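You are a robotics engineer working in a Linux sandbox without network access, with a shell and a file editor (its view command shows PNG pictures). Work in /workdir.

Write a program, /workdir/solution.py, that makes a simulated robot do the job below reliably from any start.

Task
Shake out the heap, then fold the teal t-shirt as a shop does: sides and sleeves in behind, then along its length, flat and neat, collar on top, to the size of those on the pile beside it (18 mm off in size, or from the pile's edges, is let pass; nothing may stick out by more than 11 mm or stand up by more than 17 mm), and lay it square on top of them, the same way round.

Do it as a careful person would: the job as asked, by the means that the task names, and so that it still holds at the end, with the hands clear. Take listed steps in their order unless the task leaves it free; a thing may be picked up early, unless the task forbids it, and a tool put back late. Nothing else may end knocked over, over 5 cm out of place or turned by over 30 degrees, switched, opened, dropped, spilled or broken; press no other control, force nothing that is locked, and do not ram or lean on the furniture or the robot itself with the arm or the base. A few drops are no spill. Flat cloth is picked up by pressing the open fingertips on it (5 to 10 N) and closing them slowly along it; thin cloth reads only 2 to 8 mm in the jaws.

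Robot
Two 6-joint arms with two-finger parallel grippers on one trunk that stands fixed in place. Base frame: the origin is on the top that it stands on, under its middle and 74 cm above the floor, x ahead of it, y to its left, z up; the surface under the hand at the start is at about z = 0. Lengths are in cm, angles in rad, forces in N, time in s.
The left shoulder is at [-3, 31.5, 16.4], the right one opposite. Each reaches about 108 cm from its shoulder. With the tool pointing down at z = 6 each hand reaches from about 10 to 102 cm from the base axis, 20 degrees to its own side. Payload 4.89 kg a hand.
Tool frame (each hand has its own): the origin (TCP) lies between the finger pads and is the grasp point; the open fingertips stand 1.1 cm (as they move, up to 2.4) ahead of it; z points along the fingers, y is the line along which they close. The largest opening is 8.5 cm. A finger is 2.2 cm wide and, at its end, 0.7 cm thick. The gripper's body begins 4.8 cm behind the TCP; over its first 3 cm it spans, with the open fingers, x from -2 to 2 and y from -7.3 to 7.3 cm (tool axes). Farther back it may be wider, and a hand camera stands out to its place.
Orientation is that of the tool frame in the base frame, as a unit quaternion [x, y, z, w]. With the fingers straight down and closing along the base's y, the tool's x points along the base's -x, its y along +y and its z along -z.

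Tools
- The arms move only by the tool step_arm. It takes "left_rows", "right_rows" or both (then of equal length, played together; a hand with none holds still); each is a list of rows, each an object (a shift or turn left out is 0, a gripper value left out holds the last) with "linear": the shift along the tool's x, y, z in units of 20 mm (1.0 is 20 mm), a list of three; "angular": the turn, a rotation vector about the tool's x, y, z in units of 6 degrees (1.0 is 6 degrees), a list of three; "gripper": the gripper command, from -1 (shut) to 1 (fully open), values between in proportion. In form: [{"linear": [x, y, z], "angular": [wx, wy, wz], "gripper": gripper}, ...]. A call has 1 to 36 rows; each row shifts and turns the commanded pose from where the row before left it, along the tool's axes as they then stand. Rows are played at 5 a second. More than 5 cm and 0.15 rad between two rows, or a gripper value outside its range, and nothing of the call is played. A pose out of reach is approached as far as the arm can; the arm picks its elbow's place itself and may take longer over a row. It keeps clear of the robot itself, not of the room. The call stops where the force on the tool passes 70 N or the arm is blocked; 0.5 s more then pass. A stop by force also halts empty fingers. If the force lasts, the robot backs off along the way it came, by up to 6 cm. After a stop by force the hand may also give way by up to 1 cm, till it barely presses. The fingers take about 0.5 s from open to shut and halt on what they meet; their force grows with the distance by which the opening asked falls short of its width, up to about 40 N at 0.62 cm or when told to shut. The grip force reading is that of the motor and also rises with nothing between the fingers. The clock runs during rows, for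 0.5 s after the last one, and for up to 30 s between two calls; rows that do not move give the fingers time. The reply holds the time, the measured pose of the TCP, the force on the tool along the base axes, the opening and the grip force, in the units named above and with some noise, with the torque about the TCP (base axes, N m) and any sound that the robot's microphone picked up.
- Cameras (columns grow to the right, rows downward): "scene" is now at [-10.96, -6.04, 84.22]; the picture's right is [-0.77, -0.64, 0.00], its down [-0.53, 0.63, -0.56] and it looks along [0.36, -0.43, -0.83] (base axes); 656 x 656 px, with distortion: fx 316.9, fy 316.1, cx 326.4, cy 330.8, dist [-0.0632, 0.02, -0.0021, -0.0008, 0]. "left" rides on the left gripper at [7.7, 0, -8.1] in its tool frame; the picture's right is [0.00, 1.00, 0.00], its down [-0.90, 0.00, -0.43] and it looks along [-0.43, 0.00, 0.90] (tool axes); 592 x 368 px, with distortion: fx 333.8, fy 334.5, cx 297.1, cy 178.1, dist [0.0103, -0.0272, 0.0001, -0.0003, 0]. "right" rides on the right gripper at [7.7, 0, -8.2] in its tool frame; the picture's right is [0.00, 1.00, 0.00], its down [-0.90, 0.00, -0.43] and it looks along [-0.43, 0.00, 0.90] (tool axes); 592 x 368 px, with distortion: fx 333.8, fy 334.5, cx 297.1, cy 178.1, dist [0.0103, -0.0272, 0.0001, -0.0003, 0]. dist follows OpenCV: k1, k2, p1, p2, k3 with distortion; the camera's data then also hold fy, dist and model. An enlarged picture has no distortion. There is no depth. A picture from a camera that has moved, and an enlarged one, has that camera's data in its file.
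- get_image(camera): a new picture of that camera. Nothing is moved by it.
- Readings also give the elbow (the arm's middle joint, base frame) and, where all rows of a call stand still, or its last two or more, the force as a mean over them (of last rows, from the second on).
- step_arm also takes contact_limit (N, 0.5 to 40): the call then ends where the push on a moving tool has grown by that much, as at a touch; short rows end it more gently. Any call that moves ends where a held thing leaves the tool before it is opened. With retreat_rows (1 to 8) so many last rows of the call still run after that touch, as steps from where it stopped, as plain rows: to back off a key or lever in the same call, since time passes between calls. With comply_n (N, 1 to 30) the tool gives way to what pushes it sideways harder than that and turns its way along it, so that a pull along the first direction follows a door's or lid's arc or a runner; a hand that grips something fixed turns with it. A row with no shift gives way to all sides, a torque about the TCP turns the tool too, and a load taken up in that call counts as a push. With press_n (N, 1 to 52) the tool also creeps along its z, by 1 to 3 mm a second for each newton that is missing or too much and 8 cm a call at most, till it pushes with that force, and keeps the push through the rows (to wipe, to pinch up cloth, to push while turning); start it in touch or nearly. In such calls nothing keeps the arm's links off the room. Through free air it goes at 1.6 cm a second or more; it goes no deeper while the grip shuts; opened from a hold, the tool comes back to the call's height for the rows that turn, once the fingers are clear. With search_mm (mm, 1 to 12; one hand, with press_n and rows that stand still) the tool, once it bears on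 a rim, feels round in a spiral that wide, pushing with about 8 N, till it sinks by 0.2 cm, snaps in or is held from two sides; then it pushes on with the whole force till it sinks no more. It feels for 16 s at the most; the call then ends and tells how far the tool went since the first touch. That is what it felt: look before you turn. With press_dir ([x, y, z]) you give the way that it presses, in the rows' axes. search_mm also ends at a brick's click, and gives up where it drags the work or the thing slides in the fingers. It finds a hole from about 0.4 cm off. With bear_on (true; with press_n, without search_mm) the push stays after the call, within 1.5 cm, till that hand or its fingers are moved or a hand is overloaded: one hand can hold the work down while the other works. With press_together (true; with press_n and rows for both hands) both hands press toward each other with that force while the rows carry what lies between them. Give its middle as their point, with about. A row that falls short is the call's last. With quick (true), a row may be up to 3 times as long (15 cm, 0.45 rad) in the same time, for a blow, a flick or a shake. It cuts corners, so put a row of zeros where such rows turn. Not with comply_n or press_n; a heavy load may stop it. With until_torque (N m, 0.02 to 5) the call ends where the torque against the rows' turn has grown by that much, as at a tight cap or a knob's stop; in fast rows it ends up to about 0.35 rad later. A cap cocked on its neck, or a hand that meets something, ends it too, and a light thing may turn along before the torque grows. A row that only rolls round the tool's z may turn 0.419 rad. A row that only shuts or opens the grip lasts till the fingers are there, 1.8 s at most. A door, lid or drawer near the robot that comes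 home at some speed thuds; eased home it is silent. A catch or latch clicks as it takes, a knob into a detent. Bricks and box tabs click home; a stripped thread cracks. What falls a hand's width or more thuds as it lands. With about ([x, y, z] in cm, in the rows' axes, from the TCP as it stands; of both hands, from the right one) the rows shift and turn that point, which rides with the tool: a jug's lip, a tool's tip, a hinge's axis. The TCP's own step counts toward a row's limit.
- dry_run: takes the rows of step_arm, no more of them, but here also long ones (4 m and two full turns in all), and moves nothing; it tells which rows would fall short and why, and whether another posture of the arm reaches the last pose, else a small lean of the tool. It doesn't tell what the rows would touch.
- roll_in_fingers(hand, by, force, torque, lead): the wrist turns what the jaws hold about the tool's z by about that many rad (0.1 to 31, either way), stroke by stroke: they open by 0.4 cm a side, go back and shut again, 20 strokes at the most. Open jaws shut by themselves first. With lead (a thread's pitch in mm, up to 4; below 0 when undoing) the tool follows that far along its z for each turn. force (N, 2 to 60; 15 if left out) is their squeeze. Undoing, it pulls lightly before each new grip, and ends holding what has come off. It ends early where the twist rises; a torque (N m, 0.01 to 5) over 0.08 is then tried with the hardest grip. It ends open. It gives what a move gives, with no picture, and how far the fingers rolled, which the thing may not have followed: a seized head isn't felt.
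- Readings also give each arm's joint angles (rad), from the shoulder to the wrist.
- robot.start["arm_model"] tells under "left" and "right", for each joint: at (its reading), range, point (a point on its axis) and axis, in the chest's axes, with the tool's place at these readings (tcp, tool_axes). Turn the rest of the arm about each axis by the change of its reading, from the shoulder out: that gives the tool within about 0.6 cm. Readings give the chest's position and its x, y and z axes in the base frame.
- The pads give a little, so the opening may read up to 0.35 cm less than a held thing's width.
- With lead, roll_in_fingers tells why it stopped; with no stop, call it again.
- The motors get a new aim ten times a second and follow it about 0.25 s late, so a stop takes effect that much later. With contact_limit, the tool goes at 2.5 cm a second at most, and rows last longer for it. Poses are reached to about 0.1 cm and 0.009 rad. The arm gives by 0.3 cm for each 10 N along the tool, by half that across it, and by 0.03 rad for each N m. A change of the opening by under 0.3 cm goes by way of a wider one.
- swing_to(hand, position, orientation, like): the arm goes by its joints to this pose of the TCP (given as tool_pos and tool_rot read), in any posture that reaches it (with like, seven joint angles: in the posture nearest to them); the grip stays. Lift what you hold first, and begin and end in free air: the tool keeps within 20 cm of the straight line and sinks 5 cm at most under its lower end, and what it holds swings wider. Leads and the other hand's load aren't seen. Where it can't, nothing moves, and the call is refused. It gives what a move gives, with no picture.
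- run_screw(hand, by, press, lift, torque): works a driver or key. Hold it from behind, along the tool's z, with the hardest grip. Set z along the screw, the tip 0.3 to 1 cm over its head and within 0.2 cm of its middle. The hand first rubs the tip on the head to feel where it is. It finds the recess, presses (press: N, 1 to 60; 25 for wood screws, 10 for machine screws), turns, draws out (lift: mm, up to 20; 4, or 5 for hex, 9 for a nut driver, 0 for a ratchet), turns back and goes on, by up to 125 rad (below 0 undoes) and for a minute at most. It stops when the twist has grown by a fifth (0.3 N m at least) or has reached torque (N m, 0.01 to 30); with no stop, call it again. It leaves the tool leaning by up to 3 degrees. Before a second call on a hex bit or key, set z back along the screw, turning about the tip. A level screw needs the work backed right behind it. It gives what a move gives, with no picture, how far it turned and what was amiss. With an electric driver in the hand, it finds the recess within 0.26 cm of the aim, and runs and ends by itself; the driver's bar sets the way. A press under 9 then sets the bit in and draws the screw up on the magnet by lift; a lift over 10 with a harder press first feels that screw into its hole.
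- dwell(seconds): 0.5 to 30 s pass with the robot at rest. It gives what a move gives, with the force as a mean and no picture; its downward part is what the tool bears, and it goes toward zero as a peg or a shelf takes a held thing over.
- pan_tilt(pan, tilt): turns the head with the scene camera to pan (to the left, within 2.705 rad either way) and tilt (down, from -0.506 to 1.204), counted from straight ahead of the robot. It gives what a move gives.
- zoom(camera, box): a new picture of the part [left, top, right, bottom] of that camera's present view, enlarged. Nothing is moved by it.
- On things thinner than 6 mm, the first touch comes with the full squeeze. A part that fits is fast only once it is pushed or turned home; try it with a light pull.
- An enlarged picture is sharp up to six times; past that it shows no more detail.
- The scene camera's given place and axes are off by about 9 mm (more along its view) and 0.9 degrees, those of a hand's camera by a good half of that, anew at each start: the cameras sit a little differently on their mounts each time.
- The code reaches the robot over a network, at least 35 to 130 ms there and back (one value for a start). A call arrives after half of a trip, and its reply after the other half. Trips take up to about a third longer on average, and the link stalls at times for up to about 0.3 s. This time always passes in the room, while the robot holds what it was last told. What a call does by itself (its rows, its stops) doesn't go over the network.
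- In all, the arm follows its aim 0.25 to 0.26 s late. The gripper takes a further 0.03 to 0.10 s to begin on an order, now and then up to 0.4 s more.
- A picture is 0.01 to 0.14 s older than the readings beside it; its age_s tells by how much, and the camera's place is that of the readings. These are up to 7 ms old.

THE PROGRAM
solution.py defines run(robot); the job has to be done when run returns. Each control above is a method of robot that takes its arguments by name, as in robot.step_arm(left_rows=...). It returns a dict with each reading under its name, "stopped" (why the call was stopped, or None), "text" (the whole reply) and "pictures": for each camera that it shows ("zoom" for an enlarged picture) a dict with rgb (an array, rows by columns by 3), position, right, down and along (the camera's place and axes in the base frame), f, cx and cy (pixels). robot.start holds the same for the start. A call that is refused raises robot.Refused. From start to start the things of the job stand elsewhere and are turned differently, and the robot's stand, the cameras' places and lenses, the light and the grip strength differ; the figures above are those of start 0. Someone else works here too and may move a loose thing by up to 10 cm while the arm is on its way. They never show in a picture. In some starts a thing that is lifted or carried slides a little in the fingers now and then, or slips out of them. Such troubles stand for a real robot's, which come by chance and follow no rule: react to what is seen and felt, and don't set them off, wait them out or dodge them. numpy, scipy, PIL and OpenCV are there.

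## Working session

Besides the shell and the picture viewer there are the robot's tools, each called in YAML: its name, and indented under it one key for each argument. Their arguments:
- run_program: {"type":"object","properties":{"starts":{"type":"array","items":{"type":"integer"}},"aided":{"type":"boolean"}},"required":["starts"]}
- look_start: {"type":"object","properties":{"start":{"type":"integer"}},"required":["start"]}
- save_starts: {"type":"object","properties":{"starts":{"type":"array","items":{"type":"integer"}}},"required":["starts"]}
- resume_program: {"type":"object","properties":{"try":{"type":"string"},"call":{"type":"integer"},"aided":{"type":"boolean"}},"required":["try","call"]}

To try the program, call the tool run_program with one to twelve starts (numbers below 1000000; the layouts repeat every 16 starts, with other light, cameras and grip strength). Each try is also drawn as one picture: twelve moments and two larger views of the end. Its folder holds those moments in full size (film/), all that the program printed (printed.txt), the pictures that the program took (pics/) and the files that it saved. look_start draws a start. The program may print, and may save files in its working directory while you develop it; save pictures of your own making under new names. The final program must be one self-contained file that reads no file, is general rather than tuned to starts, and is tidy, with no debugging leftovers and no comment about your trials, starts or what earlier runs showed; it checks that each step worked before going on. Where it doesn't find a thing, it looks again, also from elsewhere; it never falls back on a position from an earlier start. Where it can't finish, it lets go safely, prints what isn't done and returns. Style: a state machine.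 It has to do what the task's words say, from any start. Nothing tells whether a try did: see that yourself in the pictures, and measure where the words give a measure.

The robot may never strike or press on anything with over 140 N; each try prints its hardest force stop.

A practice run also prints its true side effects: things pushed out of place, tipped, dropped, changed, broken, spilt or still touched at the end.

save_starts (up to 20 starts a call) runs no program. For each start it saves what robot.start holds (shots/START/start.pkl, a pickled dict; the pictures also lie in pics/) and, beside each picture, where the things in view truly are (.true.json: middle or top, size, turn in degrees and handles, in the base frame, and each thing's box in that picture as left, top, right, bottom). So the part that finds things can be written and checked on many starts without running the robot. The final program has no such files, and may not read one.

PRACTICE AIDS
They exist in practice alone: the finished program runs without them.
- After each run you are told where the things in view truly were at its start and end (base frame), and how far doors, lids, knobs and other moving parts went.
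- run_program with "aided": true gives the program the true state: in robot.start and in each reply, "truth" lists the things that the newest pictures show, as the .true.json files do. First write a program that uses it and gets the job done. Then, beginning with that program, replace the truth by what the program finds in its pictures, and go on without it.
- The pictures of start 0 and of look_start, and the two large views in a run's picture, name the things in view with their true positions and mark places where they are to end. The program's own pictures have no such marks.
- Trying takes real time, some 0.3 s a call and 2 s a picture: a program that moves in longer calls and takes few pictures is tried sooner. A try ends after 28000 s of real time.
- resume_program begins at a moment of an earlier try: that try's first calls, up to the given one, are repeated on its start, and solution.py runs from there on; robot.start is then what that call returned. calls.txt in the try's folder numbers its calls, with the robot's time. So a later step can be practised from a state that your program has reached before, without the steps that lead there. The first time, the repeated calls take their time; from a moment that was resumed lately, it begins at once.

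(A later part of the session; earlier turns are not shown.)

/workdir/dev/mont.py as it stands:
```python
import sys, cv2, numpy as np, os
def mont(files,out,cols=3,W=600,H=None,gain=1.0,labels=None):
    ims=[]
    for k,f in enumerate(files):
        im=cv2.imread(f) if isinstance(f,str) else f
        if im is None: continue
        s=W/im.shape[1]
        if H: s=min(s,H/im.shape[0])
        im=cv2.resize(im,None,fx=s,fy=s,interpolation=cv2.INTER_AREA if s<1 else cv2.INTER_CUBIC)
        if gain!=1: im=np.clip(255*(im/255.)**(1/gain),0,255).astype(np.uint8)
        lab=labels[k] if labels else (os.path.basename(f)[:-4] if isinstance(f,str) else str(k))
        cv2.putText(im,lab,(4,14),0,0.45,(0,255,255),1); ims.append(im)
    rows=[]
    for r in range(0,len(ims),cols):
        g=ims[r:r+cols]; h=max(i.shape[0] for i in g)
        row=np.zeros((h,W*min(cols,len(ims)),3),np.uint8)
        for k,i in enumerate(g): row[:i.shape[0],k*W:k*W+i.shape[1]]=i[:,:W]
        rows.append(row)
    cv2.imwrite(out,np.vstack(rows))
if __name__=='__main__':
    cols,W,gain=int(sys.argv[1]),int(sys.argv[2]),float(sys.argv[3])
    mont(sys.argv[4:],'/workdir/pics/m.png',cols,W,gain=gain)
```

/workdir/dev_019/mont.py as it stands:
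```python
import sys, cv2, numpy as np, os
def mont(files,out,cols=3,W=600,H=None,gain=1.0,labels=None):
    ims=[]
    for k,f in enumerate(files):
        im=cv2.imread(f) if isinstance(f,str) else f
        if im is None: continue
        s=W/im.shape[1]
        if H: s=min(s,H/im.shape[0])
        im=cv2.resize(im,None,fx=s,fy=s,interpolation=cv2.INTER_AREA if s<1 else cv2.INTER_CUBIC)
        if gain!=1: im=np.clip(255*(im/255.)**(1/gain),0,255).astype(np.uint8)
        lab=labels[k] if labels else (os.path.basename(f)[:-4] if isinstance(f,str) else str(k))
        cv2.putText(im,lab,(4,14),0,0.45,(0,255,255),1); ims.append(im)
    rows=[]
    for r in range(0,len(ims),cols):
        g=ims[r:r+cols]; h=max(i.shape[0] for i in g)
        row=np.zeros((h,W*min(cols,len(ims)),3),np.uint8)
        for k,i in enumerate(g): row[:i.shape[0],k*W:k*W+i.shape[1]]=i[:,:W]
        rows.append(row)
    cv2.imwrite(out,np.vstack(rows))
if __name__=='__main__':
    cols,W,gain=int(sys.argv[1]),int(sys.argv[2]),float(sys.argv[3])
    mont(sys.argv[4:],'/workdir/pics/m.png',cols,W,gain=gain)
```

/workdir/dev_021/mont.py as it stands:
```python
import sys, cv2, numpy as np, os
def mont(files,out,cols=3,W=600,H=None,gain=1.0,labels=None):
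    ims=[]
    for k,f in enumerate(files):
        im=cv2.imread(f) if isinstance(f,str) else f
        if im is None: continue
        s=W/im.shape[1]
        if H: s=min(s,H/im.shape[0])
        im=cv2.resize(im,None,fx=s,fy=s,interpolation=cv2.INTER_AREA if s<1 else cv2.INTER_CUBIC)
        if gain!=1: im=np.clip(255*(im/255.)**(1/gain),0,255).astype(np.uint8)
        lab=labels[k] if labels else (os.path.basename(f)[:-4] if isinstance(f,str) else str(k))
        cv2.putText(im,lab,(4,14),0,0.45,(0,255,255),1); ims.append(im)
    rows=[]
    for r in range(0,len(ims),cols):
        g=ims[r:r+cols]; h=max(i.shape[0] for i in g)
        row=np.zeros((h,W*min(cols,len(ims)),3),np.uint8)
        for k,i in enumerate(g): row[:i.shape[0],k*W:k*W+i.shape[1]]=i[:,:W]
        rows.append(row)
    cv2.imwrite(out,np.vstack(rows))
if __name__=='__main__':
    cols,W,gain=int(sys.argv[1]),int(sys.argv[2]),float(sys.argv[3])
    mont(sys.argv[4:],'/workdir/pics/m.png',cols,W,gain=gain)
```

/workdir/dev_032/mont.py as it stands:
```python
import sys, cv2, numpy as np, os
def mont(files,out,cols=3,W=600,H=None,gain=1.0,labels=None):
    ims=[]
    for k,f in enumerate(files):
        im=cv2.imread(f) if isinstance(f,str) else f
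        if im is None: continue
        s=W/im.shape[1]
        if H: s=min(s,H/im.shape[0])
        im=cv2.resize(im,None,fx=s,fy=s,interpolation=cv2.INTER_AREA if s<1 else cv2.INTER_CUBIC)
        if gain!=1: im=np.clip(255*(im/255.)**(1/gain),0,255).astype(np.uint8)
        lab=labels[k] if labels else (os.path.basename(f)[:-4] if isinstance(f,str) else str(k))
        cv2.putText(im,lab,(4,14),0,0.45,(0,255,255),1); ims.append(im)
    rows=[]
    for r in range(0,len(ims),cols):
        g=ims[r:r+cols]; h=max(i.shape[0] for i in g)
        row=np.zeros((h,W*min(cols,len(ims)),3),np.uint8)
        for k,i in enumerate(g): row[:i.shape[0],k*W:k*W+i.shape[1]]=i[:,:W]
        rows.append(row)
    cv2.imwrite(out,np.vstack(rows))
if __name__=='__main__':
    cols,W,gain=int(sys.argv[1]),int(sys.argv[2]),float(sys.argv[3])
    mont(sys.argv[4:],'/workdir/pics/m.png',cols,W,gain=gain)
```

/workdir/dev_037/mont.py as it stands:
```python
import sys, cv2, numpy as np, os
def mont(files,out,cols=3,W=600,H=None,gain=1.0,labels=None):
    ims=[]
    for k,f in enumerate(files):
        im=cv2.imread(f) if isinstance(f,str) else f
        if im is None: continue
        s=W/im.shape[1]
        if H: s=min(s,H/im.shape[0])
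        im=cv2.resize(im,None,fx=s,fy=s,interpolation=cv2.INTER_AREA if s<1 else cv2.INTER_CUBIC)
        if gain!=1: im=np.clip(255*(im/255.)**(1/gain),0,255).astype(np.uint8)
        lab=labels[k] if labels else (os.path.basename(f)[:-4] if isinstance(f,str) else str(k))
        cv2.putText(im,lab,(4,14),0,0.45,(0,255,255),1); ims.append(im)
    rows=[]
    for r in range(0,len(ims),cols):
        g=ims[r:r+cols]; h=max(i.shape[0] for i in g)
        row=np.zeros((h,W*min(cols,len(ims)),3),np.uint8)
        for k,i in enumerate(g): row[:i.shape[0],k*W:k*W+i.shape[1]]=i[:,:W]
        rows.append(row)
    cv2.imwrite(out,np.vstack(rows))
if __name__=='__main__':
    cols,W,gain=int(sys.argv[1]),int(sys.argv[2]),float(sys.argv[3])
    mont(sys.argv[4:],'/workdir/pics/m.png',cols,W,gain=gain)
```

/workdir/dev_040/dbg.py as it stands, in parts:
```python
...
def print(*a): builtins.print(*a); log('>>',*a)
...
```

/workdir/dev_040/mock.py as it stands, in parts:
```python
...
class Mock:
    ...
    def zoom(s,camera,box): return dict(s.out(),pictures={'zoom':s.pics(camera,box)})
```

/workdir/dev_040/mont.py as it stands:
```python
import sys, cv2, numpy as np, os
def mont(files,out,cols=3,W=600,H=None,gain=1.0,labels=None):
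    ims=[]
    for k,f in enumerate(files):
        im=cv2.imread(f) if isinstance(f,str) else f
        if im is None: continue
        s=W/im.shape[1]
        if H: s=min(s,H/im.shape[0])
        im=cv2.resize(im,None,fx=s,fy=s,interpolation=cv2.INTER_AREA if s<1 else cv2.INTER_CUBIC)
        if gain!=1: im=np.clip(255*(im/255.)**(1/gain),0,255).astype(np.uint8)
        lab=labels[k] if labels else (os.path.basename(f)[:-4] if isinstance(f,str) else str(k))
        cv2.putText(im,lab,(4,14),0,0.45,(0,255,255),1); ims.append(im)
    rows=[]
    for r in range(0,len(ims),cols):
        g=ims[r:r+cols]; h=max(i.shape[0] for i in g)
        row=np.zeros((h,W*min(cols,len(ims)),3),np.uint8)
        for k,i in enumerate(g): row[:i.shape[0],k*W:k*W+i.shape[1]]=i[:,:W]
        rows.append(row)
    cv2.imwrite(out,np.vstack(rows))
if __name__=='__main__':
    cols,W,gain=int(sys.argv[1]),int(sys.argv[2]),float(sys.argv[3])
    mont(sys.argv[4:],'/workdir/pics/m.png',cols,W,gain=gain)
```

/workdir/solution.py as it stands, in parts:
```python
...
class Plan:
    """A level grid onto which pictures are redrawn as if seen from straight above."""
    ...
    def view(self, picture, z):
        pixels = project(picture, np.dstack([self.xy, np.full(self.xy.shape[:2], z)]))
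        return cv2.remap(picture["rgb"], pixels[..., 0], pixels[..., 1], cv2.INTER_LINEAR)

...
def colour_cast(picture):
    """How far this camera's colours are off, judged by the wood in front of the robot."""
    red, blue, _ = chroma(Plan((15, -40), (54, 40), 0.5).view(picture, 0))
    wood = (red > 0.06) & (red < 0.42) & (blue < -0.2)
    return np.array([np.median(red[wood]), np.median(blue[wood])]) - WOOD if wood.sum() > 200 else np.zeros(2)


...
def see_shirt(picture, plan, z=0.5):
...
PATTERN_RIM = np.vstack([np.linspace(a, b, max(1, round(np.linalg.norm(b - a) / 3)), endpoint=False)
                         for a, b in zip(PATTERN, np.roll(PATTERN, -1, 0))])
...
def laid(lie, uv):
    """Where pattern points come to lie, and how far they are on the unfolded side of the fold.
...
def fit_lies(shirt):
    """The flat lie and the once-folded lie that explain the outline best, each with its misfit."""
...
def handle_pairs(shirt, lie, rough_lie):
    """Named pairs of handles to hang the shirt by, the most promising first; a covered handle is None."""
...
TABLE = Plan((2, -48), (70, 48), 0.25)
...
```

run_program:
  starts: [308,309,310,311,312,313,314,315,316,317]
  aided: false

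```text
start 308: the program ran to its end; ended at 323 s after 203 calls; force stops 0; side effects: none; picture: runs/040_start308/film.png
truly, at the start (base frame, cm): teal t-shirt middle [32.7, -47.1, 3.5]
truly, at the end (base frame, cm): teal t-shirt middle [7.9, -74.8, 5.3]; folded orange t-shirt middle [7.9, -74.3, 3.1], turned -94.0 degrees; folded grey t-shirt middle [8.8, -75.2, 1.0], turned -95.0 degrees
0 s: survey
  table ends at x 67.8 and y -96.5
  pile: 21.2 x 24.0 at (7.2, -75.3) heading -10, bulge 0.4
8 s: pick_up
20 s: shake_out
28 s: take_far_corner
35 s: shake_out
42 s: take_far_corner
48 s: spread
63 s: inspect
  misfit flat 3.38, folded once 0.37
69 s: shake_out
76 s: take_far_corner
81 s: spread
96 s: inspect
  misfit flat 3.05, folded once 0.36
102 s: spread
121 s: inspect
  misfit flat 0.93, folded once 0.42
127 s: spread
144 s: inspect
  misfit flat 0.46, folded once 0.22
144 s: fold_first_side
161 s: check_first_side
  first fold 0.5 from its line, slope -0.009, bulge 0.5
161 s: fold_second_side
175 s: check_strip
  strip: 18.9 x 47.9 at (40.5, 2.9) heading 179, bulge 0.4
175 s: fold_length
192 s: check_piece
  folded shirt: 19.5 x 22.8 at (55.2, 1.3) heading 2, bulge 0.3; sticks out by 0.3
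198 s: fetch_pile
  pile: 21.3 x 23.9 at (7.2, -75.2) heading -10, bulge 0.4
  pile: 21.0 x 23.9 at (43.1, -48.6) heading -1, bulge 0.3
  pile: 21.0 x 24.2 at (28.1, -0.5) heading 2, bulge 0.3
237 s: stack
253 s: check_stack
  on the pile: 19.7 x 23.9 at (28.6, -0.4) heading 2, bulge 0.3; 0.6 from the edges, stands up by 1.2
257 s: pat_down
271 s: check_stack
  on the pile: 19.7 x 23.9 at (28.6, -0.4) heading 2, bulge 0.2; 0.6 from the edges, stands up by 0.9
277 s: pat_down
292 s: check_stack
  on the pile: 19.7 x 23.9 at (28.7, -0.4) heading 2, bulge 0.3; 0.6 from the edges, stands up by 0.7
296 s: return_pile
296 s: push_aside
310 s: find_stack
  pile: 19.5 x 23.6 at (36.2, -75.0) heading -4, bulge 0.2
311 s: return_pile
311 s: push_along
321 s: find_stack
  pile: 19.6 x 23.6 at (9.0, -74.9) heading -4, bulge 0.2
322 s: return_pile
322 s: finish
323 s: report
Done: the folded shirt lies square on the pile.

start 309: the program ran to its end; ended at 646 s after 427 calls; force stops 0; side effects: none; picture: runs/040_start309/film.png
truly, at the start (base frame, cm): teal t-shirt middle [32.1, -26.9, 3.5]
truly, at the end (base frame, cm): teal t-shirt middle [47.3, 5.9, 0.7]
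0 s: survey
  table ends at x 67.8 and y -81.2
  pile: 20.9 x 23.3 at (19.9, -60.9) heading 6, bulge 0.2
7 s: pick_up
20 s: shake_out
27 s: take_far_corner
34 s: shake_out
42 s: take_far_corner
46 s: spread
61 s: inspect
  misfit flat 3.73, folded once 0.34
66 s: shake_out
73 s: take_far_corner
78 s: spread
92 s: inspect
  misfit flat 2.89, folded once 0.35
98 s: shake_out
105 s: take_far_corner
109 s: spread
124 s: inspect
  misfit flat 3.01, folded once 0.41
129 s: shake_out
136 s: take_far_corner
141 s: spread
156 s: inspect
  misfit flat 3.48, folded once 0.40
161 s: shake_out
168 s: take_far_corner
173 s: spread
187 s: inspect
  misfit flat 2.89, folded once 0.33
192 s: shake_out
199 s: take_far_corner
204 s: spread
218 s: inspect
  misfit flat 3.15, folded once 0.39
223 s: shake_out
231 s: take_far_corner
235 s: spread
250 s: inspect
  misfit flat 3.08, folded once 0.29
255 s: shake_out
263 s: take_far_corner
268 s: spread
282 s: inspect
  misfit flat 3.05, folded once 0.28
287 s: shake_out
294 s: take_far_corner
299 s: spread
314 s: inspect
  misfit flat 3.08, folded once 0.28
319 s: shake_out
326 s: take_far_corner
332 s: spread
347 s: inspect
  misfit flat 3.21, folded once 0.27
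352 s: shake_out
360 s: take_far_corner
364 s: spread
379 s: inspect
  misfit flat 2.81, folded once 0.13
384 s: shake_out
391 s: take_far_corner
396 s: spread
410 s: inspect
  misfit flat 2.78, folded once 0.10
416 s: shake_out
423 s: take_far_corner
428 s: spread
444 s: inspect
  misfit flat 2.69, folded once 0.15
449 s: shake_out
457 s: take_far_corner
461 s: spread
478 s: inspect
  misfit flat 2.69, folded once 0.17
483 s: shake_out
491 s: take_far_corner
495 s: spread
511 s: inspect
  misfit flat 2.69, folded once 0.12
516 s: shake_out
524 s: take_far_corner
528 s: spread
544 s: inspect
  misfit flat 2.81, folded once 0.14
550 s: shake_out
557 s: take_far_corner
561 s: spread
578 s: inspect
  misfit flat 3.03, folded once 0.34
584 s: spread
601 s: inspect
  misfit flat 2.52, folded once 0.72
606 s: shake_out
613 s: take_far_corner
618 s: spread
633 s: inspect
  misfit flat 2.16, folded once 0.13
639 s: give_up
646 s: report
Not done: the shirt is not folded and on the pile.

start 310: the program ran to its end; ended at 667 s after 430 calls; force stops 0; side effects: none; picture: runs/040_start310/film.png
truly, at the start (base frame, cm): teal t-shirt middle [29.1, -25.7, 3.5]
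truly, at the end (base frame, cm): teal t-shirt middle [34.3, 5.3, 1.3]
0 s: survey
  table ends at x 72.8 and y -79.8
  pile: 21.6 x 24.3 at (12.8, -64.8) heading 2, bulge 0.3
8 s: pick_up
21 s: shake_out
28 s: take_far_corner
35 s: shake_out
43 s: take_far_corner
48 s: spread
62 s: inspect
  misfit flat 2.74, folded once 0.99
68 s: shake_out
76 s: take_far_corner
82 s: spread
97 s: inspect
  misfit flat 2.87, folded once 1.08
103 s: shake_out
111 s: take_far_corner
116 s: spread
131 s: inspect
  misfit flat 3.26, folded once 0.22
137 s: spread
154 s: inspect
  misfit flat 2.25, folded once 0.47
160 s: spread
178 s: change_hands
178 s: inspect
  misfit flat 2.26, folded once 0.61
185 s: spread
201 s: inspect
  misfit flat 2.33, folded once 0.47
208 s: spread
227 s: change_hands
234 s: spread
252 s: inspect
  misfit flat 2.53, folded once 0.39
257 s: spread
274 s: inspect
  misfit flat 2.38, folded once 0.47
279 s: spread
296 s: inspect
  misfit flat 2.56, folded once 0.51
301 s: spread
319 s: inspect
  misfit flat 2.51, folded once 0.49
324 s: spread
340 s: inspect
  misfit flat 2.39, folded once 0.13
347 s: spread
364 s: inspect
  misfit flat 1.49, folded once 0.31
369 s: spread
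386 s: inspect
  misfit flat 0.27, folded once 0.18
394 s: spread
414 s: change_hands
420 s: spread
437 s: inspect
  misfit flat 0.54, folded once 0.21
437 s: fold_first_side
452 s: check_first_side
  first fold -0.5 from its line, slope -0.054, bulge 0.5
452 s: fold_second_side
466 s: check_strip
  strip: 20.9 x 48.1 at (40.0, 0.8) heading -179, bulge 0.4
466 s: fold_length
484 s: check_piece
  folded shirt: 23.6 x 25.4 at (56.1, 2.8) heading 0, bulge 0.2; sticks out by 0.4
490 s: fetch_pile
  pile: 21.5 x 24.2 at (12.9, -64.6) heading 2, bulge 0.3
  pile: 21.2 x 24.2 at (42.4, -48.8) heading 0, bulge 0.3
  pile: 21.2 x 24.3 at (28.7, 2.1) heading 0, bulge 0.3
  pile: 21.2 x 24.3 at (28.2, 2.2) heading 0, bulge 0.3
542 s: stack
558 s: check_stack
  on the pile: 24.2 x 25.8 at (28.4, 1.6) heading -1, bulge 0.4; 2.5 from the edges, stands up by 0.8
  setback: the shirt is not of the pile's size
562 s: recover
568 s: inspect
568 s: pick_up
577 s: shake_out
588 s: clear_table
  pile: 21.2 x 24.3 at (27.6, 1.8) heading -1, bulge 0.3
  pile: 21.3 x 24.1 at (42.3, -47.5) heading 0, bulge 0.2
605 s: inspect
605 s: pick_up
615 s: shake_out
623 s: take_far_corner
630 s: shake_out
637 s: take_far_corner
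643 s: give_up
  pile: 21.3 x 24.2 at (42.6, -47.5) heading 0, bulge 0.3
667 s: report
Not done: the shirt is not folded and on the pile.

start 311: the program ran to its end; ended at 252 s after 163 calls; force stops 0; side effects: none; picture: runs/040_start311/film.png
truly, at the start (base frame, cm): teal t-shirt middle [38.6, -37.8, 3.5]
truly, at the end (base frame, cm): teal t-shirt middle [15.1, -68.9, 5.1]; folded orange t-shirt middle [15.5, -68.1, 3.1], turned -88.0 degrees; folded grey t-shirt middle [17.3, -68.3, 1.0], turned -88.0 degrees
0 s: survey
  table ends at x 72.8 and y -90.5
  pile: 21.8 x 24.4 at (15.2, -68.7) heading 16, bulge 0.3
8 s: pick_up
21 s: shake_out
29 s: take_far_corner
37 s: shake_out
44 s: take_far_corner
49 s: spread
64 s: inspect
  misfit flat 2.51, folded once 0.12
70 s: spread
86 s: inspect
  misfit flat 2.14, folded once 0.05
92 s: spread
109 s: inspect
  misfit flat 0.20, folded once 0.15
109 s: fold_first_side
124 s: check_first_side
  first fold 0.6 from its line, slope 0.000, bulge 0.1
124 s: fold_second_side
140 s: check_strip
  strip: 20.2 x 48.6 at (38.7, 2.5) heading -177, bulge 0.2
140 s: fold_length
157 s: check_piece
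  folded shirt: 22.0 x 25.3 at (56.2, 1.7) heading 2, bulge 0.2; sticks out by 0.2
163 s: fetch_pile
  pile: 21.8 x 24.4 at (15.2, -68.7) heading 16, bulge 0.3
  pile: 21.5 x 24.4 at (42.9, -48.4) heading -0, bulge 0.4
  pile: 21.3 x 24.6 at (28.6, -0.3) heading 2, bulge 0.3
203 s: stack
219 s: check_stack
  on the pile: 22.2 x 25.1 at (28.4, 0.0) heading 2, bulge 0.1; 0.9 from the edges, stands up by 0.6
224 s: return_pile
224 s: push_aside
238 s: find_stack
  pile: 22.1 x 25.0 at (34.8, -68.2) heading -3, bulge 0.1
240 s: return_pile
240 s: push_along
249 s: find_stack
  pile: 22.1 x 25.1 at (15.8, -68.6) heading 4, bulge 0.1
250 s: return_pile
250 s: finish
252 s: report
Done: the folded shirt lies square on the pile.

start 312: the program ran to its end; ended at 278 s after 184 calls; force stops 0; side effects: none; picture: runs/040_start312/film.png
truly, at the start (base frame, cm): teal t-shirt middle [36.7, -42.7, 3.5]; folded orange t-shirt middle [12.2, -65.8, 3.1], turned -107.0 degrees
truly, at the end (base frame, cm): teal t-shirt middle [11.5, -66.1, 5.2]; folded orange t-shirt middle [12.2, -65.8, 3.1], turned -94.0 degrees; folded grey t-shirt middle [13.3, -66.7, 1.0], turned -95.0 degrees
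0 s: survey
  table ends at x 72.2 and y -90.5
  pile: 21.6 x 24.3 at (11.8, -65.9) heading -17, bulge 0.3
8 s: pick_up
21 s: shake_out
29 s: take_far_corner
36 s: shake_out
44 s: take_far_corner
50 s: spread
65 s: inspect
  misfit flat 2.54, folded once 0.14
71 s: spread
87 s: inspect
  misfit flat 2.16, folded once 0.08
93 s: spread
109 s: inspect
  misfit flat 0.34, folded once 0.20
109 s: fold_first_side
124 s: check_first_side
  first fold 0.6 from its line, slope -0.002, bulge 0.3
124 s: fold_second_side
139 s: check_strip
  strip: 20.1 x 48.8 at (39.5, 3.9) heading -179, bulge 0.9
139 s: fold_length
155 s: check_piece
  folded shirt: 22.1 x 25.3 at (54.9, 0.9) heading 3, bulge 0.2; sticks out by 0.3
160 s: fetch_pile
  pile: 21.6 x 24.4 at (11.7, -66.0) heading -17, bulge 0.3
  pile: 21.3 x 24.3 at (43.3, -47.8) heading 1, bulge 0.3
  pile: 21.3 x 24.4 at (27.7, -1.6) heading 3, bulge 0.4
  pile: 21.2 x 24.5 at (27.3, -1.1) heading 3, bulge 0.3
213 s: stack
228 s: check_stack
  on the pile: 22.2 x 24.5 at (26.8, -1.1) heading 4, bulge 0.3; 0.8 from the edges, stands up by 1.2
232 s: pat_down
246 s: check_stack
  on the pile: 22.3 x 24.4 at (26.9, -1.1) heading 4, bulge 0.3; 0.9 from the edges, stands up by 0.6
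251 s: return_pile
251 s: push_aside
264 s: find_stack
  pile: 22.2 x 24.3 at (35.1, -65.4) heading -0, bulge 0.4
266 s: return_pile
266 s: push_along
275 s: find_stack
  pile: 22.2 x 24.4 at (12.0, -66.2) heading -1, bulge 0.3
276 s: return_pile
276 s: finish
278 s: report
Done: the folded shirt lies square on the pile.

start 313: the program ran to its end; ended at 293 s after 185 calls; force stops 0; side effects: none; picture: runs/040_start313/film.png
truly, at the start (base frame, cm): teal t-shirt middle [33.8, -27.5, 3.5]; folded orange t-shirt middle [22.6, -64.8, 3.1], turned -85.0 degrees; folded grey t-shirt middle [24.0, -65.1, 1.0], turned -87.0 degrees
truly, at the end (base frame, cm): teal t-shirt middle [22.1, -64.5, 5.3]; folded orange t-shirt middle [22.6, -64.0, 3.1], turned -88.0 degrees; folded grey t-shirt middle [23.8, -64.3, 1.0], turned -89.0 degrees
0 s: survey
  table ends at x 71.6 and y -80.2
  pile: 21.4 x 24.3 at (22.1, -65.0) heading 5, bulge 0.3
9 s: pick_up
21 s: shake_out
29 s: take_far_corner
36 s: shake_out
43 s: take_far_corner
48 s: spread
62 s: inspect
  misfit flat 2.92, folded once 0.24
68 s: spread
86 s: inspect
  misfit flat 1.45, folded once 0.21
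93 s: spread
112 s: inspect
  misfit flat 1.43, folded once 0.70
118 s: spread
137 s: inspect
  misfit flat 0.58, folded once 0.25
137 s: fold_first_side
153 s: check_first_side
  first fold -0.3 from its line, slope -0.031, bulge 0.2
153 s: fold_second_side
168 s: check_strip
  strip: 19.3 x 48.3 at (38.0, 0.8) heading -179, bulge 0.3
168 s: fold_length
186 s: check_piece
  folded shirt: 20.0 x 23.9 at (51.5, 0.9) heading 3, bulge 0.4; sticks out by 0.4
191 s: fetch_pile
  pile: 21.4 x 24.2 at (22.2, -65.0) heading 5, bulge 0.3
  pile: 21.2 x 24.3 at (43.1, -48.7) heading -1, bulge 0.3
  pile: 21.2 x 24.2 at (24.3, -1.3) heading 3, bulge 0.4
227 s: stack
243 s: check_stack
  on the pile: 20.4 x 24.5 at (24.7, -1.3) heading 2, bulge 0.2; 0.6 from the edges, stands up by 0.9
248 s: pat_down
263 s: check_stack
  on the pile: 20.3 x 24.4 at (24.7, -1.3) heading 3, bulge 0.2; 0.5 from the edges, stands up by 0.7
267 s: return_pile
267 s: push_aside
280 s: find_stack
  pile: 20.2 x 24.3 at (35.0, -64.8) heading -5, bulge 0.2
282 s: return_pile
282 s: push_along
290 s: find_stack
  pile: 20.1 x 24.3 at (22.6, -64.6) heading 1, bulge 0.2
292 s: return_pile
292 s: finish
293 s: report
Done: the folded shirt lies square on the pile.

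start 314: the program ran to its end; ended at 503 s after 322 calls; force stops 0; side effects: none; picture: runs/040_start314/film.png
truly, at the start (base frame, cm): teal t-shirt middle [26.3, 2.7, 3.5]
truly, at the end (base frame, cm): teal t-shirt middle [-1.9, -19.8, 5.3]; folded orange t-shirt middle [-1.9, -19.8, 3.1], turned -87.0 degrees; folded grey t-shirt middle [0.2, -19.6, 1.0], turned -88.0 degrees
0 s: survey
  table ends at x 62.8 and y -51.8
  pile: 21.4 x 24.3 at (-1.8, -21.9) heading 4, bulge 0.4
7 s: clear_table
  pile: 21.1 x 24.1 at (40.7, -37.6) heading 0, bulge 0.3
23 s: pick_up
33 s: shake_out
40 s: take_far_corner
47 s: shake_out
54 s: take_far_corner
59 s: spread
75 s: inspect
  misfit flat 2.55, folded once 0.07
82 s: spread
99 s: inspect
  misfit flat 2.38, folded once 0.06
106 s: spread
124 s: change_hands
  setback: the left hand holds nothing
130 s: recover
137 s: inspect
  misfit flat 3.28, folded once 0.43
  setback: stopped in row 4 (left hand): the arm was blocked (arm near the other arm); the commanded pose is now the measured one
139 s: recover
144 s: inspect
  misfit flat 1.97, folded once 0.48
150 s: spread
167 s: inspect
  misfit flat 3.13, folded once 0.62
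173 s: spread
192 s: change_hands
198 s: spread
217 s: inspect
  misfit flat 0.31, folded once 0.15
223 s: spread
241 s: inspect
  misfit flat 0.49, folded once 0.17
246 s: shake_out
253 s: take_far_corner
258 s: spread
274 s: inspect
  misfit flat 2.70, folded once 0.16
280 s: spread
298 s: inspect
  misfit flat 2.87, folded once 0.93
304 s: shake_out
312 s: take_far_corner
317 s: spread
334 s: inspect
  misfit flat 2.56, folded once 0.16
340 s: spread
358 s: inspect
  misfit flat 1.83, folded once 0.07
364 s: spread
383 s: inspect
  misfit flat 0.20, folded once 0.09
383 s: fold_first_side
400 s: check_first_side
  first fold -0.1 from its line, slope -0.012, bulge 0.2
400 s: fold_second_side
415 s: check_strip
  strip: 19.4 x 48.7 at (33.0, 2.1) heading 179, bulge 0.4
415 s: fold_length
432 s: check_piece
  folded shirt: 20.3 x 23.7 at (49.7, 1.0) heading -3, bulge 0.3; sticks out by 0.2
437 s: fetch_pile
  pile: 21.2 x 24.0 at (40.2, -38.5) heading -2, bulge 0.4
  pile: 21.1 x 24.1 at (22.9, 1.8) heading -4, bulge 0.3
461 s: stack
476 s: check_stack
  on the pile: 20.7 x 24.4 at (22.5, 2.0) heading -3, bulge 0.3; 0.7 from the edges, stands up by 0.6
480 s: return_pile
480 s: push_aside
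490 s: find_stack
  pile: 20.6 x 24.3 at (23.1, -19.1) heading -3, bulge 0.3
491 s: return_pile
491 s: push_along
501 s: find_stack
  pile: 20.8 x 24.5 at (-1.9, -20.0) heading 2, bulge 0.3
502 s: return_pile
502 s: finish
503 s: report
Done: the folded shirt lies square on the pile.

start 315: the program ran to its end; ended at 564 s after 375 calls; force stops 1, the hardest at 70 N; side effects: none; picture: runs/040_start315/film.png
truly, at the start (base frame, cm): teal t-shirt middle [26.0, -0.3, 3.5]
truly, at the end (base frame, cm): teal t-shirt middle [2.2, -19.4, 5.4]; folded orange t-shirt middle [1.8, -18.6, 3.1], turned -86.0 degrees; folded grey t-shirt middle [3.2, -18.8, 1.0], turned -88.0 degrees
86
80 s: shake_out
88 s: take_far_corner
  setback: no corner of the shirt is in reach
88 s: recover
93 s: inspect
  misfit flat 2.71, folded once 1.36
99 s: shake_out
106 s: take_far_corner
111 s: spread
127 s: inspect
  misfit flat 3.94, folded once 1.10
133 s: shake_out
141 s: take_far_corner
146 s: spread
162 s: inspect
  misfit flat 2.51, folded once 0.46
168 s: spread
185 s: inspect
  misfit flat 1.80, folded once 0.78
191 s: shake_out
200 s: take_far_corner
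204 s: spread
220 s: inspect
  misfit flat 1.68, folded once 0.14
226 s: spread
244 s: change_hands
249 s: spread
266 s: inspect
  misfit flat 0.30, folded once 0.16
266 s: fold_first_side
281 s: check_first_side
  first fold 0.2 from its line, slope 0.004, bulge 0.0
281 s: fold_second_side
295 s: check_strip
  strip: 19.1 x 49.3 at (33.2, 0.6) heading -179, bulge 0.2
295 s: fold_length
  setback: a hand did not get where it was sent
300 s: recover
306 s: check_strip
  strip: 19.1 x 49.3 at (33.2, 0.6) heading -179, bulge 0.2
306 s: fold_length
  setback: a hand did not get where it was sent
312 s: recover
318 s: check_strip
  strip: 19.1 x 49.3 at (33.2, 0.6) heading -179, bulge 0.2
318 s: fold_length
  setback: a hand did not get where it was sent
324 s: recover
330 s: inspect
  misfit flat 3.58, folded once 0.49
335 s: spread
354 s: inspect
  misfit flat 1.75, folded once 0.12
360 s: spread
377 s: inspect
  misfit flat 1.07, folded once 0.53
383 s: spread
403 s: change_hands
409 s: spread
428 s: inspect
  misfit flat 0.44, folded once 0.17
428 s: fold_first_side
444 s: check_first_side
  first fold 0.1 from its line, slope -0.003, bulge 0.2
444 s: fold_second_side
459 s: check_strip
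  strip: 19.6 x 48.7 at (33.5, 2.6) heading 179, bulge 0.5
459 s: fold_length
478 s: check_piece
  folded shirt: 20.9 x 23.4 at (46.6, 2.5) heading -0, bulge 0.2; sticks out by 0.1
484 s: fetch_pile
  pile: 21.6 x 24.5 at (40.6, -37.0) heading 0, bulge 0.4
  pile: 21.4 x 24.8 at (20.4, 1.7) heading -1, bulge 0.4
  pile: 21.4 x 24.9 at (19.6, 2.2) heading -0, bulge 0.4
522 s: stack
536 s: check_stack
  on the pile: 20.9 x 24.8 at (20.6, 2.0) heading -2, bulge 0.3; 1.3 from the edges, stands up by 0.7
541 s: return_pile
541 s: push_aside
551 s: find_stack
  pile: 20.9 x 24.8 at (21.3, -18.9) heading -4, bulge 0.4
553 s: return_pile
553 s: push_along
562 s: find_stack
  pile: 20.9 x 24.9 at (1.9, -19.5) heading 4, bulge 0.4
563 s: return_pile
563 s: finish
564 s: report
Done: the folded shirt lies square on the pile.

start 316: the program ran to its end; ended at 380 s after 242 calls; force stops 0; side effects: none; picture: runs/040_start316/film.png
truly, at the start (base frame, cm): teal t-shirt middle [37.2, -46.7, 3.5]
truly, at the end (base frame, cm): teal t-shirt middle [11.7, -75.4, 5.3]; folded orange t-shirt middle [12.6, -74.6, 3.1], turned -92.0 degrees; folded grey t-shirt middle [13.4, -75.4, 1.0], turned -93.0 degrees
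0 s: survey
  table ends at x 73.0 and y -99.8
  pile: 21.7 x 24.6 at (11.7, -75.9) heading -3, bulge 0.3
8 s: pick_up
19 s: shake_out
27 s: take_far_corner
34 s: shake_out
41 s: take_far_corner
46 s: spread
61 s: inspect
  misfit flat 3.11, folded once 0.18
66 s: spread
84 s: inspect
  misfit flat 0.84, folded once 0.21
84 s: smooth_shoulders
100 s: inspect
  misfit flat 0.69, folded once 0.34
100 s: smooth_shoulders
113 s: inspect
  misfit flat 0.70, folded once 0.36
119 s: spread
137 s: inspect
  misfit flat 0.89, folded once 0.17
143 s: shake_out
150 s: take_far_corner
155 s: spread
172 s: inspect
  misfit flat 2.84, folded once 0.08
177 s: spread
193 s: inspect
  misfit flat 2.14, folded once 0.11
199 s: spread
217 s: inspect
  misfit flat 0.16, folded once 0.12
217 s: fold_first_side
233 s: check_first_side
  first fold -1.1 from its line, slope -0.013, bulge 0.3
233 s: fold_second_side
248 s: check_strip
  strip: 19.6 x 49.3 at (40.6, 3.5) heading -180, bulge 0.2
248 s: fold_length
266 s: check_piece
  folded shirt: 21.3 x 24.4 at (57.3, 2.2) heading 3, bulge 0.3; sticks out by 0.5
272 s: fetch_pile
  pile: 21.7 x 24.5 at (11.7, -75.9) heading -3, bulge 0.3
  pile: 21.5 x 24.5 at (42.7, -48.3) heading -0, bulge 0.3
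  pile: 21.5 x 24.7 at (29.4, -0.0) heading 2, bulge 0.4
313 s: stack
328 s: check_stack
  on the pile: 21.3 x 25.0 at (29.3, -0.2) heading 1, bulge 0.4; 0.6 from the edges, stands up by 1.5
333 s: pat_down
348 s: check_stack
  on the pile: 21.3 x 25.0 at (29.3, -0.3) heading 1, bulge 0.4; 0.7 from the edges, stands up by 0.7
353 s: return_pile
353 s: push_aside
366 s: find_stack
  pile: 21.4 x 24.9 at (35.5, -75.7) heading -6, bulge 0.4
368 s: return_pile
368 s: push_along
378 s: find_stack
  pile: 21.4 x 24.9 at (13.2, -75.3) heading -4, bulge 0.4
379 s: return_pile
379 s: finish
380 s: report
Done: the folded shirt lies square on the pile.

start 317: the program ran to its end; ended at 301 s after 196 calls; force stops 0; side effects: none; picture: runs/040_start317/film.png
truly, at the start (base frame, cm): teal t-shirt middle [37.4, -28.4, 3.5]
truly, at the end (base frame, cm): teal t-shirt middle [17.4, -62.5, 5.4]; folded orange t-shirt middle [18.1, -62.3, 3.1], turned -87.0 degrees; folded grey t-shirt middle [19.5, -62.5, 1.0], turned -88.0 degrees
0 s: survey
  table ends at x 72.2 and y -80.5
  pile: 21.2 x 23.7 at (17.6, -60.2) heading 8, bulge 0.3
7 s: pick_up
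18 s: shake_out
26 s: take_far_corner
32 s: shake_out
40 s: take_far_corner
44 s: spread
60 s: inspect
  misfit flat 2.48, folded once 0.08
65 s: spread
83 s: inspect
  misfit flat 1.18, folded once 0.33
90 s: spread
109 s: change_hands
114 s: spread
132 s: inspect
  misfit flat 0.49, folded once 0.20
132 s: fold_first_side
148 s: check_first_side
  first fold -0.1 from its line, slope -0.003, bulge 0.3
148 s: fold_second_side
162 s: check_strip
  strip: 19.2 x 49.1 at (41.9, 3.7) heading -179, bulge 0.4
162 s: fold_length
180 s: check_piece
  folded shirt: 20.5 x 23.2 at (55.4, 1.2) heading 7, bulge 0.2; sticks out by 0.2
185 s: fetch_pile
  pile: 21.2 x 23.7 at (17.7, -60.1) heading 8, bulge 0.3
  pile: 20.9 x 23.8 at (42.5, -47.9) heading -2, bulge 0.3
  pile: 20.9 x 23.9 at (29.7, -3.4) heading 6, bulge 0.4
  pile: 20.9 x 23.9 at (29.1, -2.5) heading 7, bulge 0.4
236 s: stack
252 s: check_stack
  on the pile: 20.4 x 24.0 at (28.8, -2.6) heading 7, bulge 0.1; 0.7 from the edges, stands up by 1.5
256 s: pat_down
272 s: check_stack
  on the pile: 20.4 x 24.0 at (28.8, -2.6) heading 7, bulge 0.1; 0.7 from the edges, stands up by 0.8
276 s: return_pile
276 s: push_aside
289 s: find_stack
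  pile: 20.2 x 24.0 at (35.8, -62.2) heading -3, bulge 0.2
291 s: return_pile
291 s: push_along
299 s: find_stack
  pile: 20.3 x 24.0 at (18.0, -62.4) heading 4, bulge 0.2
300 s: return_pile
300 s: finish
301 s: report
Done: the folded shirt lies square on the pile.
```

```bash
cd /workdir; P=runs/040_start309/pics; ls $P | grep png | sed -n 8,60p | tr '\n' ' '; head -c 1500 runs/040_start315/printed.txt; python3 - <<'E'
import sys,glob,cv2; sys.path.insert(0,'dev')
from mont import mont
f=sorted(glob.glob('runs/040_start309/pics/*zoom.png'))
mont(f[2:17]+f[-15:],'pics/m.png',6,300,gain=1.3)
E
```

```text
009_right.png 011_right.png 014_scene.png 017_right.png 020_right.png 027_zoom.png 030_left.png 038_zoom.png 041_right.png 049_zoom.png 054_zoom.png 058_left.png 064_zoom.png 067_right.png 075_zoom.png 080_zoom.png 084_left.png 090_zoom.png 093_right.png 101_zoom.png 106_zoom.png 109_left.png 116_zoom.png 119_right.png 126_zoom.png 131_zoom.png 134_left.png 140_zoom.png 143_right.png 150_zoom.png 155_zoom.png 158_left.png 164_zoom.png 167_right.png 174_zoom.png 178_zoom.png 182_left.png 187_zoom.png 191_right.png 197_zoom.png 202_zoom.png 205_left.png 211_zoom.png 214_right.png 221_zoom.png 225_zoom.png 228_left.png 234_zoom.png 237_right.png 243_zoom.png 248_zoom.png 251_left.png 257_zoom.png 0 s: survey
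  table ends at x 62.1 and y -51.0
  pile: 21.8 x 24.8 at (0.8, -21.0) heading 14, bulge 0.3
6 s: clear_table
  pile: 21.6 x 24.5 at (40.1, -36.9) heading 0, bulge 0.3
21 s: pick_up
29 s: shake_out
37 s: take_far_corner
45 s: shake_out
53 s: take_far_corner
58 s: spread
75 s: inspect
  misfit flat 4.13, folded once 0.86
80 s: shake_out
88 s: take_far_corner
  setback: no corner of the shirt is in reach
88 s: recover
93 s: inspect
  misfit flat 2.71, folded once 1.36
99 s: shake_out
106 s: take_far_corner
111 s: spread
127 s: inspect
  misfit flat 3.94, folded once 1.10
133 s: shake_out
141 s: take_far_corner
146 s: spread
162 s: inspect
  misfit flat 2.51, folded once 0.46
168 s: spread
185 s: inspect
  misfit flat 1.80, folded once 0.78
191 s: shake_out
200 s: take_far_corner
204 s: spread
220 s: inspect
  misfit flat 1.68, folded once 0.14
226 s: spread
244 s: change_hands
249 s: spread
266 s: inspect
  misfit flat 0.30, folded once 0.16
266 s: fold_first_side
281 s: check_first_side
  first fold 0.2 from its line, slope 0.004, bulge 0.0
281 s: fold_second_side
295 s: check_strip
  strip: 19.1 x 49.3 at (33.2, 0.6) heading -179, bulge 0.2
295 s: fold_length
  setback: a hand did not get where it was sent
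300 s: recover
306 s: check_strip
  strip: 19.1 x 49.3 at (33.2, 0.6) heading -179, bulge 0.2
306 s: fold_length
  setback: a hand did not get where it was sent
312 s: recover
318 s: check_strip
  strip: 19.1 x 49.3 at (33.2, 0.6) heading -179, bulge 0.2
318 s: 
```

View /workdir/pics/m.png

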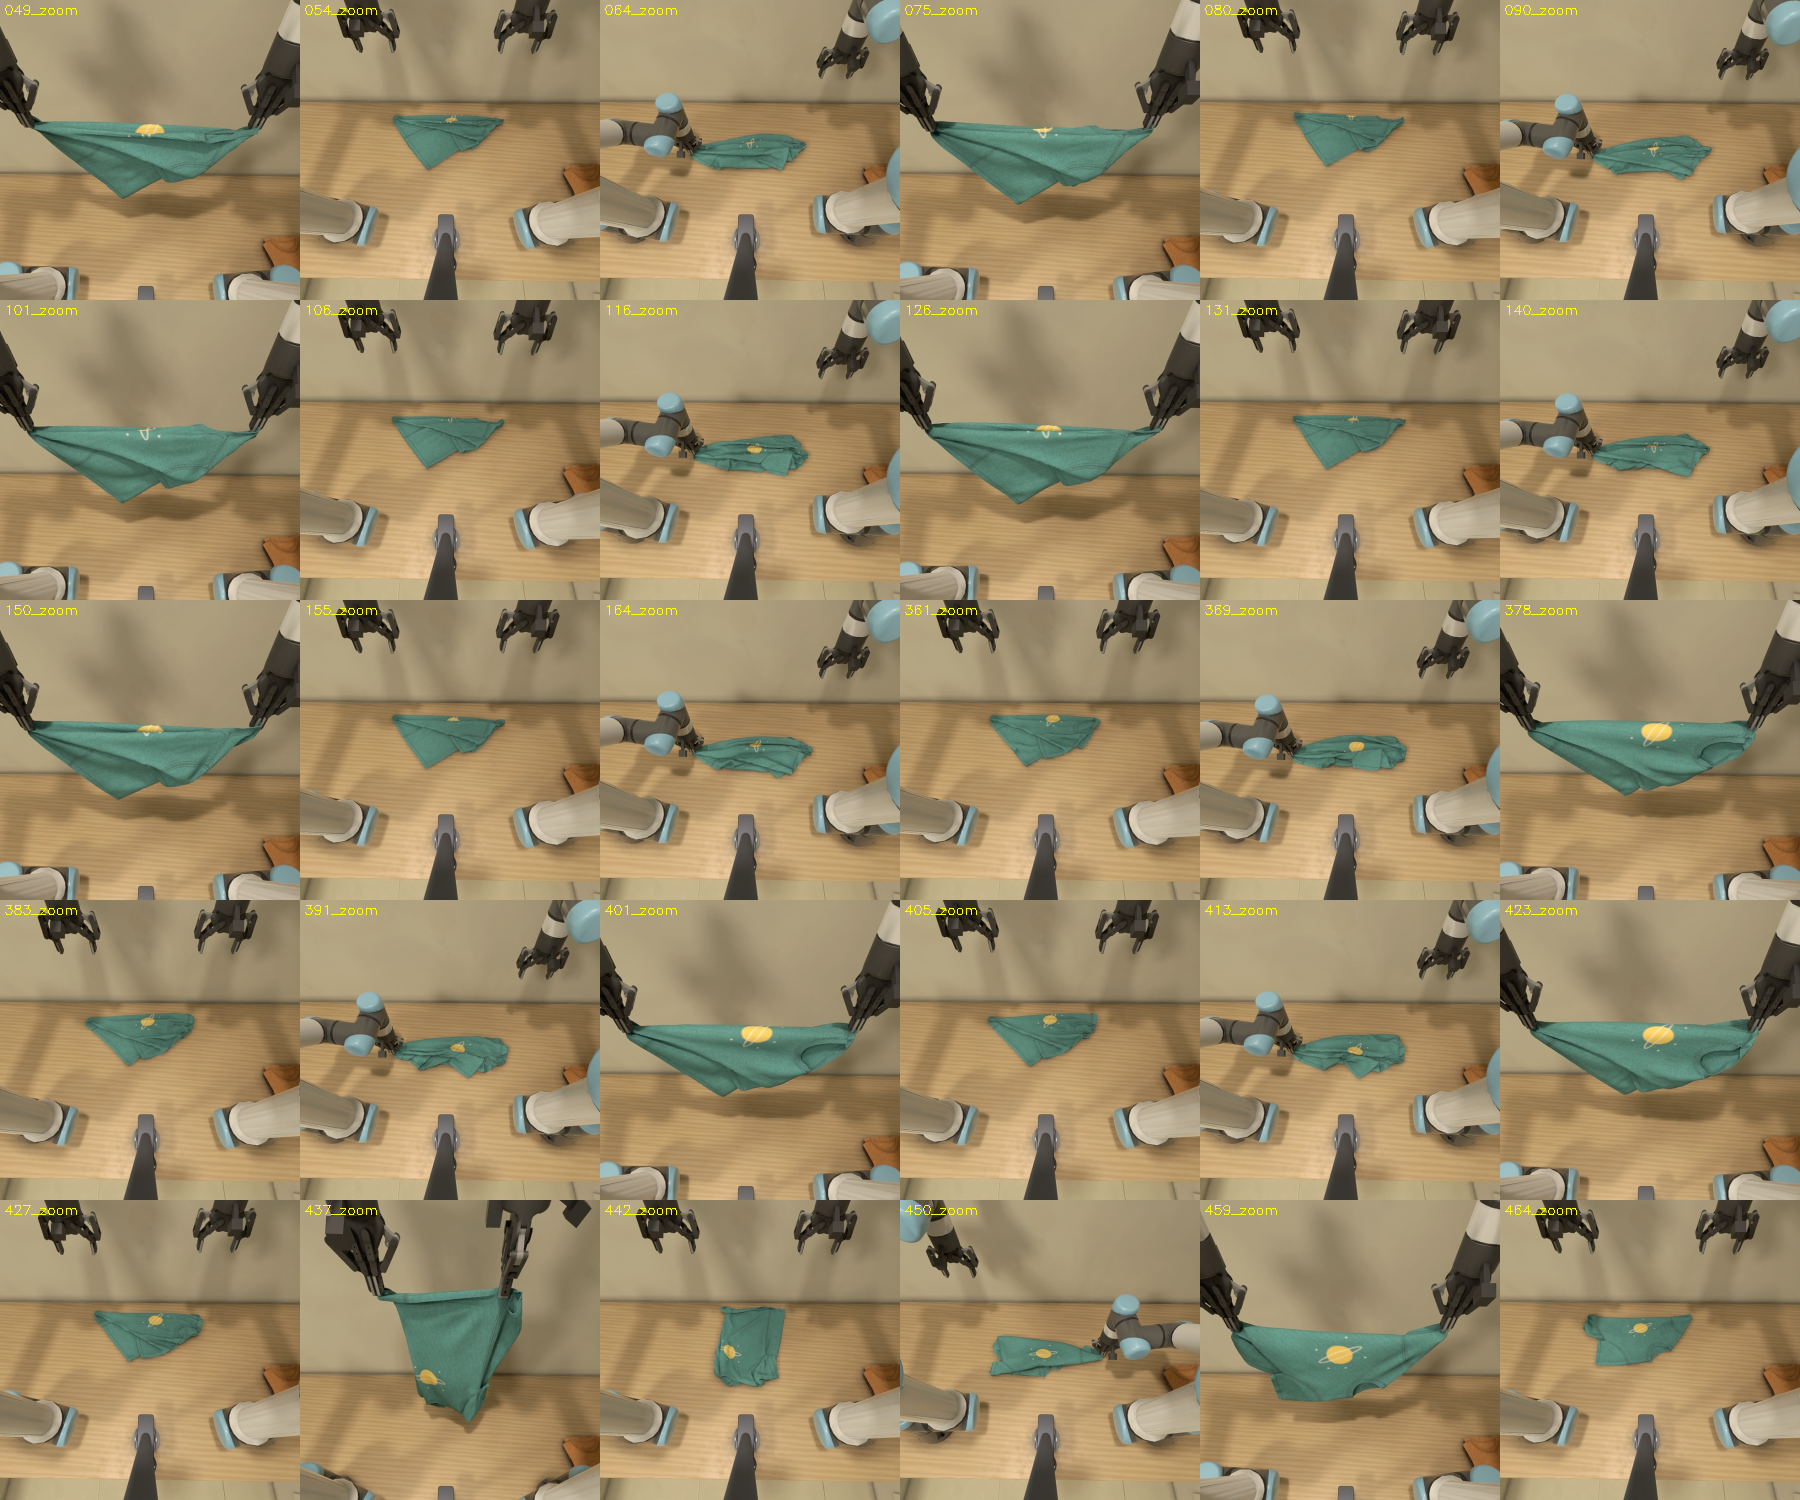

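```bash
cd /workdir && cat > dev/t23.py <<'E'
import sys,glob,json,cv2,numpy as np
exec(open('solution.py').read())
sys.path.insert(0,'dev'); from mont import mont
np.set_printoptions(precision=1,suppress=True,linewidth=200)
def load(f):
    j=json.load(open(f[:-4]+'.json')); p={k:(np.array(v) if isinstance(v,list) else v) for k,v in j.items()}; p['rgb']=cv2.imread(f)[...,::-1].copy(); return p
if __name__=='__main__':
    d='runs/040_start%s/pics/'%sys.argv[1]; cast=colour_cast(load(sorted(glob.glob(d+'*scene.png'))[1])); ims=[];labs=[]
    for n in sys.argv[2:]:
        p=load(d+'%03d_zoom.png'%int(n)); p['cast']=cast; s=see_shirt(p,TABLE); (fm,fl),(m,lie)=fit_lies(s)
        if fm<0.7: m,lie=fm,fl
        pairs=handle_pairs(s,lie if m<0.7 else None,fl if fm<1.25 else None)
        print(n,'%.2f %.2f'%(fm,m),[(a,*[None if x is None else x[0].round().astype(int).tolist() for x in b]) for a,*b in pairs])
        P=Plan((5,-36),(66,36),0.15); v=np.clip(P.view(p,.5)[...,::-1]*1.3,0,255).astype(np.uint8).copy()
        px=lambda xy:tuple(int(a) for a in ((xy-P.low)/P.cell)[::-1])
        for q in laid(lie,PATTERN_RIM)[0]: cv2.circle(v,px(q),2,(0,0,255),-1)
        for a,*b in pairs:
            for x in b:
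                if x: cv2.circle(v,px(x[0]),5,dict(hem=(255,0,0),cuff=(0,255,255),side=(255,0,255))[a],2)
        ims.append(v[::-1,::-1].copy()); labs.append(n)
    mont(ims,'pics/m%s.png'%sys.argv[1],4,420,labels=labs)
E
cat runs/040_start309/pics/054_zoom.json | head -c 500; echo; python3 dev/t23.py 309 54 80 106 155 383 405 427 464;  python3 - <<'E'
import sys,glob,cv2; sys.path.insert(0,'dev')
from mont import mont
f=sorted(glob.glob('runs/040_start310/pics/*zoom.png'))
mont(f[2:50],'pics/m.png',8,230,gain=1.3)
E
```

```text
{"position": [-9.12, -0.0, 83.27], "right": [0.0, -1.0, 0.0], "down": [-0.8914, 0.0, -0.4532], "along": [0.4532, 0.0, -0.8914], "f": 453.1, "cx": 321.1, "cy": 352.7, "age_s": 0.048}
54 3.73 0.34 [('hem', None, [57, 27]), ('hem', None), ('cuff', [53, -26], None), ('side', None, [53, -26]), ('side', [57, 27], None), ('hem', None, [57, 27])]
80 2.89 0.35 [('hem', [60, 27], None), ('hem', None), ('cuff', None, [52, -26]), ('side', None, [52, -26]), ('side', [60, 27], None), ('hem', [60, 27], None)]
106 3.01 0.41 [('hem', [57, 27], None), ('hem', None), ('cuff', None, [51, -25]), ('side', None, [51, -25]), ('side', [57, 27], None), ('hem', [57, 27], None)]
155 2.89 0.33 [('hem', None, [58, 27]), ('hem', None), ('cuff', [52, -25], None), ('side', None, [52, -25]), ('side', [58, 27], None), ('hem', None, [58, 27])]
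383 2.69 0.12 [('hem', None, [55, 30]), ('hem', None), ('cuff', [48, -20], None), ('side', None, [48, -20]), ('side', [55, 30], None), ('hem', None, [55, 30])]
405 2.81 0.14 [('hem', [57, 29], None), ('hem', None), ('cuff', None, [47, -21]), ('side', None, [47, -21]), ('side', [57, 29], None), ('hem', [57, 29], None)]
427 3.03 0.34 [('hem', [60, 26], None), ('hem', None), ('cuff', None, [47, -23]), ('side', None, [47, -23]), ('side', [60, 26], None), ('hem', [60, 26], [40, 13])]
464 2.16 0.13 [('hem', [49, 30], None), ('hem', None), ('cuff', [34, 23], [58, -22]), ('side', None, [58, -22]), ('side', [54, 31], [34, 23]), ('hem', [49, 30], None)]
```

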